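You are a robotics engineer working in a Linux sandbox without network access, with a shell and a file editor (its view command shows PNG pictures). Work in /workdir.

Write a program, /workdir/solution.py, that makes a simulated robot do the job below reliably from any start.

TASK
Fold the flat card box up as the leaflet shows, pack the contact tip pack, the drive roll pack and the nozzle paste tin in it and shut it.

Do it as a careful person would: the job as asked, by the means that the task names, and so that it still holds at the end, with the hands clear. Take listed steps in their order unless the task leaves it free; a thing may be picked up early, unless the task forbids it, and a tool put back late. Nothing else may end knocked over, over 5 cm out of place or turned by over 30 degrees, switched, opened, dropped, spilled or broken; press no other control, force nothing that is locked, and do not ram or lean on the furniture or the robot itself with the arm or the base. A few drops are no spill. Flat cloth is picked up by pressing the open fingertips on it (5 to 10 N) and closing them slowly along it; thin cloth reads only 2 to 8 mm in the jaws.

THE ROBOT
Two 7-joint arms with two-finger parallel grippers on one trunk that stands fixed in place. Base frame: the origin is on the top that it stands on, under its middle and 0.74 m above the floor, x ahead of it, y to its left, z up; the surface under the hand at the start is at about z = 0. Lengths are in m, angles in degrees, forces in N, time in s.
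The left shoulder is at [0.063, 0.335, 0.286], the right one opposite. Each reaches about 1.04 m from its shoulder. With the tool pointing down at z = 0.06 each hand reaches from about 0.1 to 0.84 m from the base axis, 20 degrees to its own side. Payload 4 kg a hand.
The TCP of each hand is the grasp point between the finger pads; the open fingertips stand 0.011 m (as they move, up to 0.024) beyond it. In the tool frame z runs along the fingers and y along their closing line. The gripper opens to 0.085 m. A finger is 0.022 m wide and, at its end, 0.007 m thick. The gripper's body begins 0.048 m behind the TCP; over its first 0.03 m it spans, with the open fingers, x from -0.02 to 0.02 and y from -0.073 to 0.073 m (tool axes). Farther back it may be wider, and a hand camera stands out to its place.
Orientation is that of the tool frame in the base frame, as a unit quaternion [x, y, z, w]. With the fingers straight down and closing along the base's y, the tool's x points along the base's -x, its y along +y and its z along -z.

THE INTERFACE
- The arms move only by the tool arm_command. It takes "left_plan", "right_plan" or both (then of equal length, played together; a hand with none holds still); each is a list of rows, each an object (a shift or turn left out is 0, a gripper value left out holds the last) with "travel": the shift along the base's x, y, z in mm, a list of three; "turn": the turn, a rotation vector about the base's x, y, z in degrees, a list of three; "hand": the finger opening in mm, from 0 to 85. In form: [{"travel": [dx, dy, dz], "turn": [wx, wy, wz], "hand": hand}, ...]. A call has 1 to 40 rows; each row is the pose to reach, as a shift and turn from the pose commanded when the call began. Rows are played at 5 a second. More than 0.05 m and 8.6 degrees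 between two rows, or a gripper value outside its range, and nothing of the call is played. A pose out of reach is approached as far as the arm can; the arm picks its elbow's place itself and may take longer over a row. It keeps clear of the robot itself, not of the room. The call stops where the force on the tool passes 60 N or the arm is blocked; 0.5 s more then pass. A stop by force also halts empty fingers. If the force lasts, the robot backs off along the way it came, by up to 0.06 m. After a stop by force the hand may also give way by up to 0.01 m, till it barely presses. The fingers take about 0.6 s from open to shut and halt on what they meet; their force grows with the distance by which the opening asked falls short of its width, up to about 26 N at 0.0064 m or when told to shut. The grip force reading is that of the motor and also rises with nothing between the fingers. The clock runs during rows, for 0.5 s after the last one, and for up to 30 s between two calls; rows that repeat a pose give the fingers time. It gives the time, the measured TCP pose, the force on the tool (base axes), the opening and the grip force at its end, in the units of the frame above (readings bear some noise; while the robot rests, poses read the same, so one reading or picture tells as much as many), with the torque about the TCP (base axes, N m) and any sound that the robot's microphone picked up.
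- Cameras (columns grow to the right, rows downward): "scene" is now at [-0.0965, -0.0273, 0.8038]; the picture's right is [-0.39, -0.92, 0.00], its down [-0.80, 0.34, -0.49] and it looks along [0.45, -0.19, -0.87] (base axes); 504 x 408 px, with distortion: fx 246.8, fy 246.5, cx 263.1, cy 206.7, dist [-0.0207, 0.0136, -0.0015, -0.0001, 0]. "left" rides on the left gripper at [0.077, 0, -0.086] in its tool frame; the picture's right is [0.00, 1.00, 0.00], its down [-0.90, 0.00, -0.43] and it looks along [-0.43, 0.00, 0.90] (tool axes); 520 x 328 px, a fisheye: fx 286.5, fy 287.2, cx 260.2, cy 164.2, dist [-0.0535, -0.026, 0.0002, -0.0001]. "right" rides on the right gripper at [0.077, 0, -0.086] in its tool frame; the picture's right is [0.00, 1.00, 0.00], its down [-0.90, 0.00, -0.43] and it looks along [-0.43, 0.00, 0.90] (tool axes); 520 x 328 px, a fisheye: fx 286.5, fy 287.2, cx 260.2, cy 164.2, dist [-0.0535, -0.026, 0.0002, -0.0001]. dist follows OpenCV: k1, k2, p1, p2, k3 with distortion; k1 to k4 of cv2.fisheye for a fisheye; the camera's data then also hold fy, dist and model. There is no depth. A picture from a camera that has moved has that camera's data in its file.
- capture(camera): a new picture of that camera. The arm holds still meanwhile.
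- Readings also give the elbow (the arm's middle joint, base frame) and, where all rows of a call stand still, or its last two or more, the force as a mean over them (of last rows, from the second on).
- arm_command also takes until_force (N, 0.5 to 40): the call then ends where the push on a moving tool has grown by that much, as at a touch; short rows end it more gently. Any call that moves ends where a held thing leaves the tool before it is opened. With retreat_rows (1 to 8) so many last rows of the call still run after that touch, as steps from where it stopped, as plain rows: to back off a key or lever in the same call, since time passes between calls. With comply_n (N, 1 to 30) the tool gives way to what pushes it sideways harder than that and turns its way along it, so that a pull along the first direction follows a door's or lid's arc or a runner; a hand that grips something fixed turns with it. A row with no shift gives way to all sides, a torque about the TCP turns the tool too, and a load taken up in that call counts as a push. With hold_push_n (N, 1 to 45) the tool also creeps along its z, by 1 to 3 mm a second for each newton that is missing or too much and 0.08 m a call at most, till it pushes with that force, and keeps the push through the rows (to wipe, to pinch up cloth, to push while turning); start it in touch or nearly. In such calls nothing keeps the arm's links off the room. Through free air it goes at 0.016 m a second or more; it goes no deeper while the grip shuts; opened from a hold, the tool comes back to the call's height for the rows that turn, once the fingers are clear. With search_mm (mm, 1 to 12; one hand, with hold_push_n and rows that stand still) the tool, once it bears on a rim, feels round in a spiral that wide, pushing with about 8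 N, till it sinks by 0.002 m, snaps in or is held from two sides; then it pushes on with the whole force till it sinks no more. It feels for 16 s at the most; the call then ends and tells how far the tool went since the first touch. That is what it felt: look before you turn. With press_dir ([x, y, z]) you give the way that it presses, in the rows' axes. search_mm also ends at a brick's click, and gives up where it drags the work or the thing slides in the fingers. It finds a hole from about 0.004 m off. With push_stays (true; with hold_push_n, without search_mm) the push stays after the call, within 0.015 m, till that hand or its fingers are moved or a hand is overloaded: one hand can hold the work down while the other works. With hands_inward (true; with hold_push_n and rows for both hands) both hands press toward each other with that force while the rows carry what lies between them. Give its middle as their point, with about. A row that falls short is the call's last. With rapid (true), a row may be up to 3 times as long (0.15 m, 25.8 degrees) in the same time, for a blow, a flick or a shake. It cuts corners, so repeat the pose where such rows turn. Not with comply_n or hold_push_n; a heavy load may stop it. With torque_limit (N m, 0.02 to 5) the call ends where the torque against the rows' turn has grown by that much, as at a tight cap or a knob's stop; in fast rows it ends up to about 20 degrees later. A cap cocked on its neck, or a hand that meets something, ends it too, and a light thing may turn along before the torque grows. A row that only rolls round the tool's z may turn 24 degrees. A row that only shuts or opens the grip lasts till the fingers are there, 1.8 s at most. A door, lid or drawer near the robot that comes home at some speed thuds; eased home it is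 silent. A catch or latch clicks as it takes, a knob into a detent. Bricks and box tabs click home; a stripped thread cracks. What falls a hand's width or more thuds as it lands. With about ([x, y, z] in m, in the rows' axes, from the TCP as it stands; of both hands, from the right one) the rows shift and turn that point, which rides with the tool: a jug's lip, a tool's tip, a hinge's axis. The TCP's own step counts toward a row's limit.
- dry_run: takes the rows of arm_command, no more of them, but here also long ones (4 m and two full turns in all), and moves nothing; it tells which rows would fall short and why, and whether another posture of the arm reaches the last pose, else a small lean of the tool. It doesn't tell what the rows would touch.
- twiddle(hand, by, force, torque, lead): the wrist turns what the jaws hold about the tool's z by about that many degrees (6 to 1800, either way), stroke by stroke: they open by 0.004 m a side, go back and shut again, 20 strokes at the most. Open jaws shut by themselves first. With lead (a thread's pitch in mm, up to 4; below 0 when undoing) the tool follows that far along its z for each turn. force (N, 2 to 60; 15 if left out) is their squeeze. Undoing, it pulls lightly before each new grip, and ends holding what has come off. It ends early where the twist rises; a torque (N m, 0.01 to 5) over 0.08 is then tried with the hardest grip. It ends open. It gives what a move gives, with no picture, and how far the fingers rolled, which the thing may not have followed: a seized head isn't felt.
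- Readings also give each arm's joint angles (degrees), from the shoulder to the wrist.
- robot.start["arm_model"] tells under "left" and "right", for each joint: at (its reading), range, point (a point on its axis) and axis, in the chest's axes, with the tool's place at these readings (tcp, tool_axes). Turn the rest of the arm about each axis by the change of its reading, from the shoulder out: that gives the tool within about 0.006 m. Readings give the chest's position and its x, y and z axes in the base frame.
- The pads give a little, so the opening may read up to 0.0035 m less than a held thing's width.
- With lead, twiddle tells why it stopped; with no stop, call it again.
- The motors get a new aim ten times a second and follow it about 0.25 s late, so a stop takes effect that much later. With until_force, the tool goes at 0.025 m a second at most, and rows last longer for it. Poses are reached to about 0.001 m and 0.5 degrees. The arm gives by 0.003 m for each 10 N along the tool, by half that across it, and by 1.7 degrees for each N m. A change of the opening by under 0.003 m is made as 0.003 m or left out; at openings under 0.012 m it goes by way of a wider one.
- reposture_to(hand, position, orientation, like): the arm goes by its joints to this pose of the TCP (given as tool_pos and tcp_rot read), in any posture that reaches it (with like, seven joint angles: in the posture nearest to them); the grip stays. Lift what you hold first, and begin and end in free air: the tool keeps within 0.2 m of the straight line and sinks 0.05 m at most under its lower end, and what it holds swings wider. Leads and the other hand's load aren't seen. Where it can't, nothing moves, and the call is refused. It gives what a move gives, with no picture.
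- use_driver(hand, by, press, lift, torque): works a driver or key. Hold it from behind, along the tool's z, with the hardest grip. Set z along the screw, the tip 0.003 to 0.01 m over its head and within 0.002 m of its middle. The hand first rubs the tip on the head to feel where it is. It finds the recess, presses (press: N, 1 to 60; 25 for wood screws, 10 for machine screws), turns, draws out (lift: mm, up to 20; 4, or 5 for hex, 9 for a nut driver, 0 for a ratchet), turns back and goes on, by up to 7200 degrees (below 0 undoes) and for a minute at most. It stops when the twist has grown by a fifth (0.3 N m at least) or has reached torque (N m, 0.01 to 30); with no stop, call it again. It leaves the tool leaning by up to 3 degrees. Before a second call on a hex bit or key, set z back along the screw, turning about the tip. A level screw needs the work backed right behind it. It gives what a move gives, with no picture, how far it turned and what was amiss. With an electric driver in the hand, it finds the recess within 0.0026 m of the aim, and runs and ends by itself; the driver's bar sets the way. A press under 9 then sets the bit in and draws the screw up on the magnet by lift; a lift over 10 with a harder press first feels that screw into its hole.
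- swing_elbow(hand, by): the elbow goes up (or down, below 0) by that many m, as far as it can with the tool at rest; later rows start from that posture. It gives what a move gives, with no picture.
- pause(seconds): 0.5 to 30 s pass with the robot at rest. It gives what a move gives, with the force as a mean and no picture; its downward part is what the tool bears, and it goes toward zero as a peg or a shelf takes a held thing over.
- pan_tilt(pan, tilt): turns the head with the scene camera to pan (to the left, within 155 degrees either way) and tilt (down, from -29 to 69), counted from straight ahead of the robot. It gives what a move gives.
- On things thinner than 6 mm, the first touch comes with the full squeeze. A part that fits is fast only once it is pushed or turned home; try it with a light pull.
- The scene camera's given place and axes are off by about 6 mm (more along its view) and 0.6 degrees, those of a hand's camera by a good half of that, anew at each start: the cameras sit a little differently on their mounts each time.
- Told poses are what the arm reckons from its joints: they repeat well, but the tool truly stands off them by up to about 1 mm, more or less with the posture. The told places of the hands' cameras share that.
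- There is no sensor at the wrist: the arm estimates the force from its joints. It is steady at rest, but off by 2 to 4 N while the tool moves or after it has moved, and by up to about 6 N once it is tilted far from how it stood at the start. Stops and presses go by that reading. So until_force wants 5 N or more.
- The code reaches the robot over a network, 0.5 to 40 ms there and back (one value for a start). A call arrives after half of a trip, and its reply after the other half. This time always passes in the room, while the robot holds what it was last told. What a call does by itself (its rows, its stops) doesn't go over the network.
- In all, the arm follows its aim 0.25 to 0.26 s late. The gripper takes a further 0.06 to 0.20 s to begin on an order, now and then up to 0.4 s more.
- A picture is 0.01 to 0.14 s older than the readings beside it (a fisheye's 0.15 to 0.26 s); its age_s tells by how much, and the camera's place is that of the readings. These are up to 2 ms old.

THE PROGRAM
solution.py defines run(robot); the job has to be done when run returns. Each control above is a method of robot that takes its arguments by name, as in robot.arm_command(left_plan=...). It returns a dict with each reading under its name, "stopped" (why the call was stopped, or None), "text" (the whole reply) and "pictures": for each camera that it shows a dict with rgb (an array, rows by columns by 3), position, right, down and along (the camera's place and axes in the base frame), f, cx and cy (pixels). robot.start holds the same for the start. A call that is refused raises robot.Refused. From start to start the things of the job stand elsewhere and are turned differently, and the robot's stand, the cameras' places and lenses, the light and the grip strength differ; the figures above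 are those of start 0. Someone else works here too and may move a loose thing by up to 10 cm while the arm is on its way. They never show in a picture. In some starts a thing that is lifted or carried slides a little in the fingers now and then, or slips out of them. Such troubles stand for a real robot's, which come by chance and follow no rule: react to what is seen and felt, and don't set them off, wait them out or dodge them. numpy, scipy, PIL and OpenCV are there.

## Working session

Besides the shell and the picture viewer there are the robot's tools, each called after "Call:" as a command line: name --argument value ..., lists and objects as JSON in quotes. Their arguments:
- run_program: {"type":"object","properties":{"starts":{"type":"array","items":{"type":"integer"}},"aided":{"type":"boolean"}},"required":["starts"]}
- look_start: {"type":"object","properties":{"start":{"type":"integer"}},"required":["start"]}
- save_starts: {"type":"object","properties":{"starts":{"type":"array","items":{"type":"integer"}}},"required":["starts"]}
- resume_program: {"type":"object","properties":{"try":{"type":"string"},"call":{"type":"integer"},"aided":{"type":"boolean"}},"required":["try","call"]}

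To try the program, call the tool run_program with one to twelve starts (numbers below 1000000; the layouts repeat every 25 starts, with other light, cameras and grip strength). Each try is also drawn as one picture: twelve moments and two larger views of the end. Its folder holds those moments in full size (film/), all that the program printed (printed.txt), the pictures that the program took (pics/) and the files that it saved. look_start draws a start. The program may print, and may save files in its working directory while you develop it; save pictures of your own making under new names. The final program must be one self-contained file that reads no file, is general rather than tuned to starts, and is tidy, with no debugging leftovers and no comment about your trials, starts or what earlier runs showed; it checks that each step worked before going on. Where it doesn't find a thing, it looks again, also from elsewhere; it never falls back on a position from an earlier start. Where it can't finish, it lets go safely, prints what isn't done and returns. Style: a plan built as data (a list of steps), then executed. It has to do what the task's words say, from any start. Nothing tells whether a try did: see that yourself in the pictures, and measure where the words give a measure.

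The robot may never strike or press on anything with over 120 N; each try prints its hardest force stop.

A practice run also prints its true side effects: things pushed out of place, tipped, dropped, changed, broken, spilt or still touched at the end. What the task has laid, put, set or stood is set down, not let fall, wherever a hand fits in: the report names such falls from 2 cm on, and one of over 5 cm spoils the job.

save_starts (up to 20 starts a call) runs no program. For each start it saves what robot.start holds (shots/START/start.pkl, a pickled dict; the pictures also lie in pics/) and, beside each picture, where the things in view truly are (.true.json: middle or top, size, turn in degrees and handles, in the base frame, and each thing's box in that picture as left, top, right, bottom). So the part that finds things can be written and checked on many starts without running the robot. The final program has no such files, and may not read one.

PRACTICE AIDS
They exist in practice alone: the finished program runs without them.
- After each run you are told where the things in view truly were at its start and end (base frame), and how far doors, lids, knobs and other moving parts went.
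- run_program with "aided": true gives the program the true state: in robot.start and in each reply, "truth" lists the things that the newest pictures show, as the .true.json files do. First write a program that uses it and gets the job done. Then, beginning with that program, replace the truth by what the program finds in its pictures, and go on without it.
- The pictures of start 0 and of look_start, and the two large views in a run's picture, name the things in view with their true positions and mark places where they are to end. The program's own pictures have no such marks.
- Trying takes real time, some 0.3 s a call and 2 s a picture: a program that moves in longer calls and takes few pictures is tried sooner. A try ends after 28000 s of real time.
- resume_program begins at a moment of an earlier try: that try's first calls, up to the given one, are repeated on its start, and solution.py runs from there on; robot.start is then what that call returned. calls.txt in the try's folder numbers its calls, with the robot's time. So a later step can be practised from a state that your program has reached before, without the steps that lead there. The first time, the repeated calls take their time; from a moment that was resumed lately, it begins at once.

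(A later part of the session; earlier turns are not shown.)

```bash
cd /workdir; ls; wc -l src/*
```

```text
dev
final_v1.py
log.txt
pics
runs
shots
solution.py
src
src_v1
src_v2
src_v3
start0
   139 src/a_geometry.py
   103 src/b_arm.py
   141 src/c_world.py
   328 src/d_plan.py
   166 src/e_rig.py
   221 src/f1_view.py
   211 src/f2_outline.py
   190 src/f3_eyes.py
   360 src/g_ops.py
   184 src/h_cell.py
   368 src/i_steps.py
  2411 total
```

```bash
cd /workdir; cat src/a_geometry.py src/b_arm.py src/c_world.py
```

```text
"""Fold a flat mailer box, pack three spares in it and shut it.

Lengths are in mm and angles in degrees. A pose is a 4x4 matrix; that of a hand has its origin
at the tip of the shut fingers. The box frame lies under the middle of the box's floor, with y
toward the lid.
"""
import re
from contextlib import suppress
from dataclasses import dataclass, field, replace
from functools import cached_property
from itertools import compress, product

import cv2
import numpy as np
from scipy import linalg, ndimage, optimize
from scipy.spatial.transform import Rotation

X, Y, Z = np.eye(3)
HANDS = ("left", "right")
OTHER = {"left": "right", "right": "left"}


class Trouble(Exception):
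    """A step did not go as it should."""


class OutOfReach(Trouble):
    """The robot would not go all the way."""


class NoRoute(Trouble):
    """No way through free air was found."""


# ---------------------------------------------------------------- geometry

def vec(*values):
    return np.array(values, float)


def norm(v):
    return np.sqrt(np.einsum("...i,...i", v, v))


def unit(v):
    return v / norm(v)[..., None]


def cos_sin(angle):
    return np.cos(np.radians(angle)), np.sin(np.radians(angle))


def turn(axis, angle):
    return cv2.Rodrigues(unit(axis) * np.radians(angle))[0]


def pose(place, axes=np.eye(3)):
    result = np.eye(4)
    result[:3, :3], result[:3, 3] = axes, place
    return result


def flat_pose(x, y, yaw):
    return pose([x, y, 0], turn(Z, yaw))


def yaw_of(frame):
    return np.degrees(np.arctan2(frame[1, 0], frame[0, 0]))


def apply(frame, points):
    return points @ frame[:3, :3].T + frame[:3, 3]


def unapply(frame, points):
    return (points - frame[:3, 3]) @ frame[:3, :3]


def about(point, axis, angle):
    rotation = turn(axis, angle)
    return pose(point - rotation @ point, rotation)


def shifted(frame, shift):
    return pose(shift) @ frame


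def upright(camera_side, toward=X, lean=0):
    """Axes of a hand that points down, with its wrist leaning `toward` a level direction."""
    return turn(np.cross(Z, toward), lean) @ np.column_stack([camera_side, np.cross(-Z, camera_side), -Z])


def between(first, last, share):
    spin = Rotation.from_matrix(last[:3, :3] @ first[:3, :3].T).as_rotvec()
    return pose(first[:3, 3] + share * (last[:3, 3] - first[:3, 3]),
                Rotation.from_rotvec(share * spin).as_matrix() @ first[:3, :3])


def apart(first, last):
    """Distance and angle between two poses."""
    cosine = (np.trace(last[:3, :3] @ first[:3, :3].T) - 1) / 2
    return np.linalg.norm(last[:3, 3] - first[:3, 3]), np.degrees(np.arccos(np.clip(cosine, -1, 1)))


def placed(frames, points):
    """The points [m, 3] in each of the frames [n, 4, 4]."""
    return points @ np.swapaxes(frames[:, :3, :3], 1, 2) + frames[:, None, :3, 3]


def grid_frames(origin, xs, ys, yaws):
    """The origin, shifted and turned about itself in all combinations."""
    x, y, yaw = np.meshgrid(xs, ys, np.radians(yaws), indexing="ij")
    frames = np.tile(np.eye(4), x.shape + (1, 1))
    frames[..., :3, :3], frames[..., 0, 3], frames[..., 1, 3] = spin_matrix(yaw, 0, 1), x, y
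    return origin @ frames


def spin_matrix(angle, i, j):
    """Rotations from one axis toward another, by angles in radians."""
    result = np.zeros(np.shape(angle) + (3, 3))
    result[..., 3 - i - j, 3 - i - j] = 1
    result[..., i, i] = result[..., j, j] = np.cos(angle)
    result[..., j, i] = np.sin(angle)
    result[..., i, j] = -np.sin(angle)
    return result


def block_distance(points, frame, half):
    beyond = np.abs(unapply(frame, points)) - half
    largest = np.maximum(np.maximum(beyond[..., 0], beyond[..., 1]), beyond[..., 2])
    return norm(np.maximum(beyond, 0)) + np.minimum(largest, 0)


def rod_distance(points, start, end, radius):
    along, offset = end - start, points - start
    share = np.clip(offset @ along / (along @ along), 0, 1)
    return norm(offset - share[..., None] * along) - radius


# ---------------------------------------------------------------- the arms

SHOULDER = {"left": vec(60, 330, 285.8), "right": vec(60, -330, 285.8)}
JOINT_SIGN = {"left": vec(-1, 1, 1, 1, 1, 1, 1), "right": vec(1, 1, -1, 1, -1, 1, -1)}
JOINT_LOW = vec(-175, -126, -175, 2, -175, -117, -175)
JOINT_HIGH = vec(175, 126, 175, 145, 175, 117, 175)
UPPER_ARM, FOREARM, WRIST_TO_TIP, TCP_TO_TIP = 420.8, 314.3, 333.5, 24.0
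SWIVELS = vec(0, -15, 15, -30, 30, -50, 50)
ARM_RADIUS = 50
LENS_PLACE, LENS_AXIS = vec(77, 0, -110), vec(-0.43, 0, 0.9)

# Balls that cover the hand: x, y, distance behind the tip, radius, share of the opening added to y.
HAND_BALLS = np.array(
    [(0, side * y, back, radius, side * share) for side in (-1, 1) for y, back, radius, share in
     ((3.5, 10, 10, .5), (4, 29, 12, .5), (12, 52, 18, .5), (40, 84, 24, .13), (32, 108, 26, .15))]
    + [(0, 0, 85, 24, 0), (0, 0, 135, 41, 0), (-38, 0, 127, 24, 0), (78, 0, 124, 25, 0), (57, -24, 178, 30, 0),
       (57, 24, 178, 30, 0), (0, 0, 185, 47, 0), (0, 0, 235, 48, 0), (0, 0, 285, 50, 0), (0, 0, 333, 54, 0)])
BALL_RADII = np.r_[HAND_BALLS[:, 3], np.full(9, ARM_RADIUS)]


def tip_retreat(opening):
    """How far the fingertips draw back along the hand as they open."""
    return 57.15 * (0.9947 - np.sqrt(1 - (opening / 114.3 - 0.103) ** 2))


def swing(first, second):
    """Rotation about z by one angle and then about y by another, in radians."""
    return spin_matrix(first, 0, 1) @ spin_matrix(second, 2, 0)


def forward(hand, joints):
    """Hand poses and elbows for joint angles."""
    q = np.moveaxis(np.radians(joints * JOINT_SIGN[hand]), -1, 0)
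    upper = swing(q[0], q[1])
    fore = upper @ swing(q[2], q[3])
    tool = fore @ swing(q[4], q[5]) @ spin_matrix(q[6], 0, 1) * vec(-1, -1, 1)
    elbow = SHOULDER[hand] + UPPER_ARM * upper[..., 2]
    poses = np.zeros(tool.shape[:-2] + (4, 4))
    poses[..., :3, :3], poses[..., 3, 3] = tool, 1
    poses[..., :3, 3] = elbow + FOREARM * fore[..., 2] + WRIST_TO_TIP * tool[..., 2]
    return poses, elbow


def inverse(hand, poses, swivels=SWIVELS):
    """Joint angles [..., swivel, wrist flip, 7], elbows [..., swivel, 3] and the reach to spare."""
    reach = poses[..., None, :3, 3] - WRIST_TO_TIP * poses[..., None, :3, 2] - SHOULDER[hand]
    length = np.linalg.norm(reach, axis=-1, keepdims=True)
    line, span = reach / length, np.clip(length, 120, UPPER_ARM + FOREARM - 0.5)
    along = (UPPER_ARM ** 2 - FOREARM ** 2 + span ** 2) / (2 * span)
    up = unit(Z - line * line[..., 2:])
    cosine, sine = cos_sin(swivels[:, None])
    upper = along * line + np.sqrt(UPPER_ARM ** 2 - along ** 2) * (cosine * up + sine * np.cross(line, up))
    ahead = np.where((upper[..., :2] * line[..., :2]).sum(-1) < 0, -1, 1)
    q1 = np.arctan2(ahead * upper[..., 1], ahead * upper[..., 0])
    q2 = ahead * np.arccos(np.clip(upper[..., 2] / UPPER_ARM, -1, 1))
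    frame = swing(q1, q2)
    fore = np.einsum("...ji,...j->...i", frame, unit(span * line - upper))
    q3, q4 = np.arctan2(fore[..., 1], fore[..., 0]), np.arccos(np.clip(fore[..., 2], -1, 1))
    rest = np.swapaxes(frame @ swing(q3, q4), -1, -2) @ (poses[..., None, :3, :3] * vec(-1, -1, 1))
    joints = [np.stack([q1, q2, q3, q4, np.arctan2(flip * rest[..., 1, 2], flip * rest[..., 0, 2]),
                        flip * np.arccos(np.clip(rest[..., 2, 2], -1, 1)),
                        np.arctan2(flip * rest[..., 2, 1], -flip * rest[..., 2, 0])], -1) for flip in (1, -1)]
    return (np.degrees(np.stack(joints, -2)) * JOINT_SIGN[hand], SHOULDER[hand] + upper,
            UPPER_ARM + FOREARM - length[..., 0, 0])


def nearest_posture(hand, target, joints):
    options = inverse(hand, target, np.arange(-120, 121, 2.))[0].reshape(-1, 7)
    return options[np.argmin(((options - joints) ** 2).sum(-1))]


def compliance(hand, joints):
    """How far the fingertips give under a force, as a matrix in mm for each N."""
    poses = forward(hand, np.vstack([joints, joints + 0.01 * np.eye(7)]))[0]
    levers, axes = (poses[1:, :3, 3] - poses[0, :3, 3]) / np.radians(0.01), poses[0, :3, :3]
    return 0.95e-6 * levers.T @ levers + axes @ np.diag([0.18, 0.18, 0.32]) @ axes.T


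def hand_balls(poses, opening):
    local = np.stack(np.broadcast_arrays(
        HAND_BALLS[:, 0], HAND_BALLS[:, 1] + HAND_BALLS[:, 4] * np.asarray(opening)[..., None], -HAND_BALLS[:, 2]), -1)
    return local @ np.swapaxes(poses[..., :3, :3], -1, -2) + poses[..., None, :3, 3]


def arm_balls(hand, poses, elbow):
    wrist = poses[..., :3, 3] - WRIST_TO_TIP * poses[..., :3, 2]
    return np.stack([elbow + share * (wrist - elbow) for share in (.8, .6, .4, .2, 0)]
                    + [elbow + share * (SHOULDER[hand] - elbow) for share in (.17, .34, .5, .67)], -2)


def body_balls(hand, joints, opening):
    poses, elbow = forward(hand, joints)
    return np.concatenate([hand_balls(poses, opening), arm_balls(hand, poses, elbow)], -2)


def body_gap(first, second):
    """Clearance between each of some bodies [n, balls, 3] and each of some others [m, balls, 3]."""
    a, b = first.reshape(-1, 3), second.reshape(-1, 3)
    gaps = np.sqrt(np.maximum((a * a).sum(1)[:, None] + (b * b).sum(1) - 2 * a @ b.T, 0))
    gaps = gaps.reshape(first.shape[:2] + second.shape[:2]) - BALL_RADII
    return (gaps.min(3) - BALL_RADII[:, None]).min(1)


# ---------------------------------------------------------------- the box and the room

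CARD = 3.0
SIDE_X, EAR_Y, WALL_Y, WALL_HEIGHT, WALL_TOP = 86.5, 73.3, 76.6, 53.0, 7.0
LID_Y, FLAP_Y, WING_X, TUCK = 129.6, 273.0, 82.0, 45.0
INNER_EDGE, TAB = -188.0, 3.0


@dataclass
class Panel:
    parent: str
    hinge: np.ndarray    # a point of the crease, in the flat blank
    out: np.ndarray      # from the crease toward the free edge
    outline: np.ndarray


def blank_panels():
    def panel(parent, hinge, out, outline):
        return Panel(parent, vec(*hinge, CARD / 2), out, np.array([(*point, CARD / 2) for point in outline], float))

    def both_halves(half):
        return half + [(-x, y) for x, y in reversed(half)]

    top, inner, edge = -WALL_Y - WALL_HEIGHT, -WALL_Y - WALL_HEIGHT - WALL_TOP, SIDE_X + WALL_HEIGHT
    panels = {
        "floor": panel(None, (0, 0), X, both_halves([(SIDE_X, -WALL_Y), (SIDE_X, WALL_Y)])),
        "front": panel("floor", (0, -WALL_Y), -Y, both_halves([(88, top), (88, -WALL_Y)])),
        "top": panel("front", (0, top), -Y, both_halves([(83.2, inner), (83.2, top)])),
        "inner": panel("top", (0, inner), -Y, both_halves([(80.3, INNER_EDGE), (83.2, inner)])),
        "back": panel("floor", (0, WALL_Y), Y, both_halves([(88, WALL_Y), (88, LID_Y)])),
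        "lid": panel("back", (0, LID_Y), Y, both_halves([(WING_X, LID_Y), (WING_X, FLAP_Y)])),
        "flap": panel("lid", (0, FLAP_Y), Y, both_halves([(77.6, FLAP_Y), (65.5, FLAP_Y + TUCK)]))}
    for sx in (1, -1):
        panels["side", sx] = panel("floor", (sx * SIDE_X, 0), sx * X, [
            (sx * SIDE_X, -EAR_Y), (sx * edge, -EAR_Y), (sx * edge, EAR_Y), (sx * SIDE_X, EAR_Y)])
        for sy in (1, -1):
            panels["ear", sx, sy] = panel(("side", sx), (sx * SIDE_X, sy * EAR_Y), sy * Y, [
                (sx * x, sy * y) for x, y in ((89.5, EAR_Y), (137.7, EAR_Y), (137.7, 113.5), (128, 132.7), (89.5, 132.7))])
        panels["wing", sx] = panel("lid", (sx * WING_X, 200), sx * X, [
            (sx * x, y) for x, y in ((82, 135), (97, 141.5), (113, 159), (127, 185), (127, 248.5), (82, 267))])
    return panels


def slab_planes(outline):
    """The faces of a convex panel as outward normals and offsets, repeated to a fixed number."""
    normals = unit(np.cross(np.roll(outline, -1, 0) - outline, Z))
    normals *= np.sign(((outline - outline.mean(0)) * normals).sum(1))[:, None]
    return np.resize(np.vstack([(*Z, CARD), (*-Z, 0), np.column_stack([normals, (normals * outline).sum(1)])]), (8, 4))


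PANELS = blank_panels()
PANEL_PLANES = np.array([slab_planes(panel.outline) for panel in PANELS.values()])


def panel_frames(angles):
    """For each panel, what takes a point of the flat blank to its place in the box frame."""
    frames = {None: np.eye(4)}
    for name, panel in PANELS.items():
        frames[name] = frames[panel.parent] @ about(panel.hinge, np.cross(panel.out, Z), angles.get(name, 0))
    return frames


def panel_blocks(angles):
    frames, blocks = panel_frames(angles), []
    for name, panel in PANELS.items():
        low, high = panel.outline.min(0), panel.outline.max(0)
        blocks.append((frames[name] @ pose((low + high) / 2), (high - low + CARD * Z) / 2))
    return blocks


def card_points(angles, spacing=14):
    """Points along the outlines of all panels, in the box frame."""
    frames, points = panel_frames(angles), []
    for name, panel in PANELS.items():
        for a, b in zip(panel.outline, np.roll(panel.outline, -1, 0)):
            points.append(apply(frames[name], np.linspace(a, b, int(np.linalg.norm(b - a) / spacing) + 1, endpoint=False)))
    return np.vstack(points)


LEAFLET_FACE = np.array([(-210, -96.5, 0), (210, -96.5, 0), (210, 56, 265), (-210, 56, 265)], float)
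LEAFLET_PLANES = np.array([(1, 0, 0, 210), (-1, 0, 0, 210), (0, 0, 1, 266), (0, -1, 0, 96.5), (0, 1, 0, 96.5),
                           (0, -0.867, 0.499, 84), (0, 0.989, 0.151, 97)])
TRUNK_RODS = [(vec(0, 0, -50), vec(0, 0, 40), 56), (vec(-15, 0, 100), vec(-170, 0, 780), 37),
              (vec(-170, 0, 800), vec(-97, 0, 800), 90)] + [(top * vec(1, 1, 0), top, 52) for top in SHOULDER.values()]
TRUNK_BALLS = np.array([(*point, radius)
                        for start, end, radius in TRUNK_RODS[:2] + TRUNK_RODS[3:] + [(vec(0, 0, 85), vec(70, 0, 85), 32)]
                        for point in np.linspace(start, end, int(norm(end - start) / 30) + 1) if point[2] > 20])
TRUNK_PLATE = (pose([-25, 0, 85]), vec(120, 32, 16))


@dataclass
class Scene:
    """What is known of the bench and the things on it."""
    bench: np.ndarray = None         # its frame, with y toward the back wall
    bench_half: np.ndarray = None
    leaflet: np.ndarray = None
    box: np.ndarray = None
    angles: dict = field(default_factory=dict)
    items: dict = field(default_factory=dict)

    def inset(self, points):
        """How far inside the bench's edges the points are."""
        local = np.abs(unapply(self.bench, points))
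        return np.minimum(self.bench_half[0] - local[..., 0], self.bench_half[1] - local[..., 1])

    def distance(self, points, card=False):
        """From the points to the trunk, the back wall, the leaflet and the items. Flat card slides under the trunk."""
        gaps = [rod_distance(points, *rod) for rod in TRUNK_RODS] + [block_distance(points, *TRUNK_PLATE)]
        if card:
            gaps = [np.where(points[..., 2] < CARD, 99, np.min(gaps, 0))]
        rail = np.interp(points[..., 2], (140, 190, 260, 310), (8, 45, 45, 8))
        gaps.append(self.bench_half[1] - rail - unapply(self.bench, points)[..., 1])
        local = unapply(self.leaflet, points)
        gaps.append(np.max([local @ plane[:3] - plane[3] for plane in LEAFLET_PLANES], 0))
        gaps += [ITEMS[name].distance(points, frame) for name, frame in self.items.items()]
        return np.min(gaps, 0)

    def box_distance(self, points):
        local = unapply(self.box, points)
        return np.min([block_distance(local, *block) for block in panel_blocks(self.angles)], 0)


@dataclass
class Item:
    size: np.ndarray
    tint: tuple    # weights of warmth and greenness, and the least that their sum is on its coloured parts
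    round: bool = False
    bright_from: float = 0    # below this height it mirrors the table

    def distance(self, points, frame):
        if self.round:
            local = unapply(frame, points)
            return np.maximum(norm(local[..., :2]) - self.size[0] / 2, local[..., 2] - self.size[2])
        return block_distance(points, frame, self.size * vec(.5, .5, 1))


ITEMS = {"contact tip pack": Item(vec(62, 42, 18), (-1, -1, 0.62)),
         "drive roll pack": Item(vec(75, 40, 18), (-0.1, 1, 0.18)),
         "nozzle paste tin": Item(vec(50, 50, 19), (0.05, -1, 0.13), True, 12)}
```

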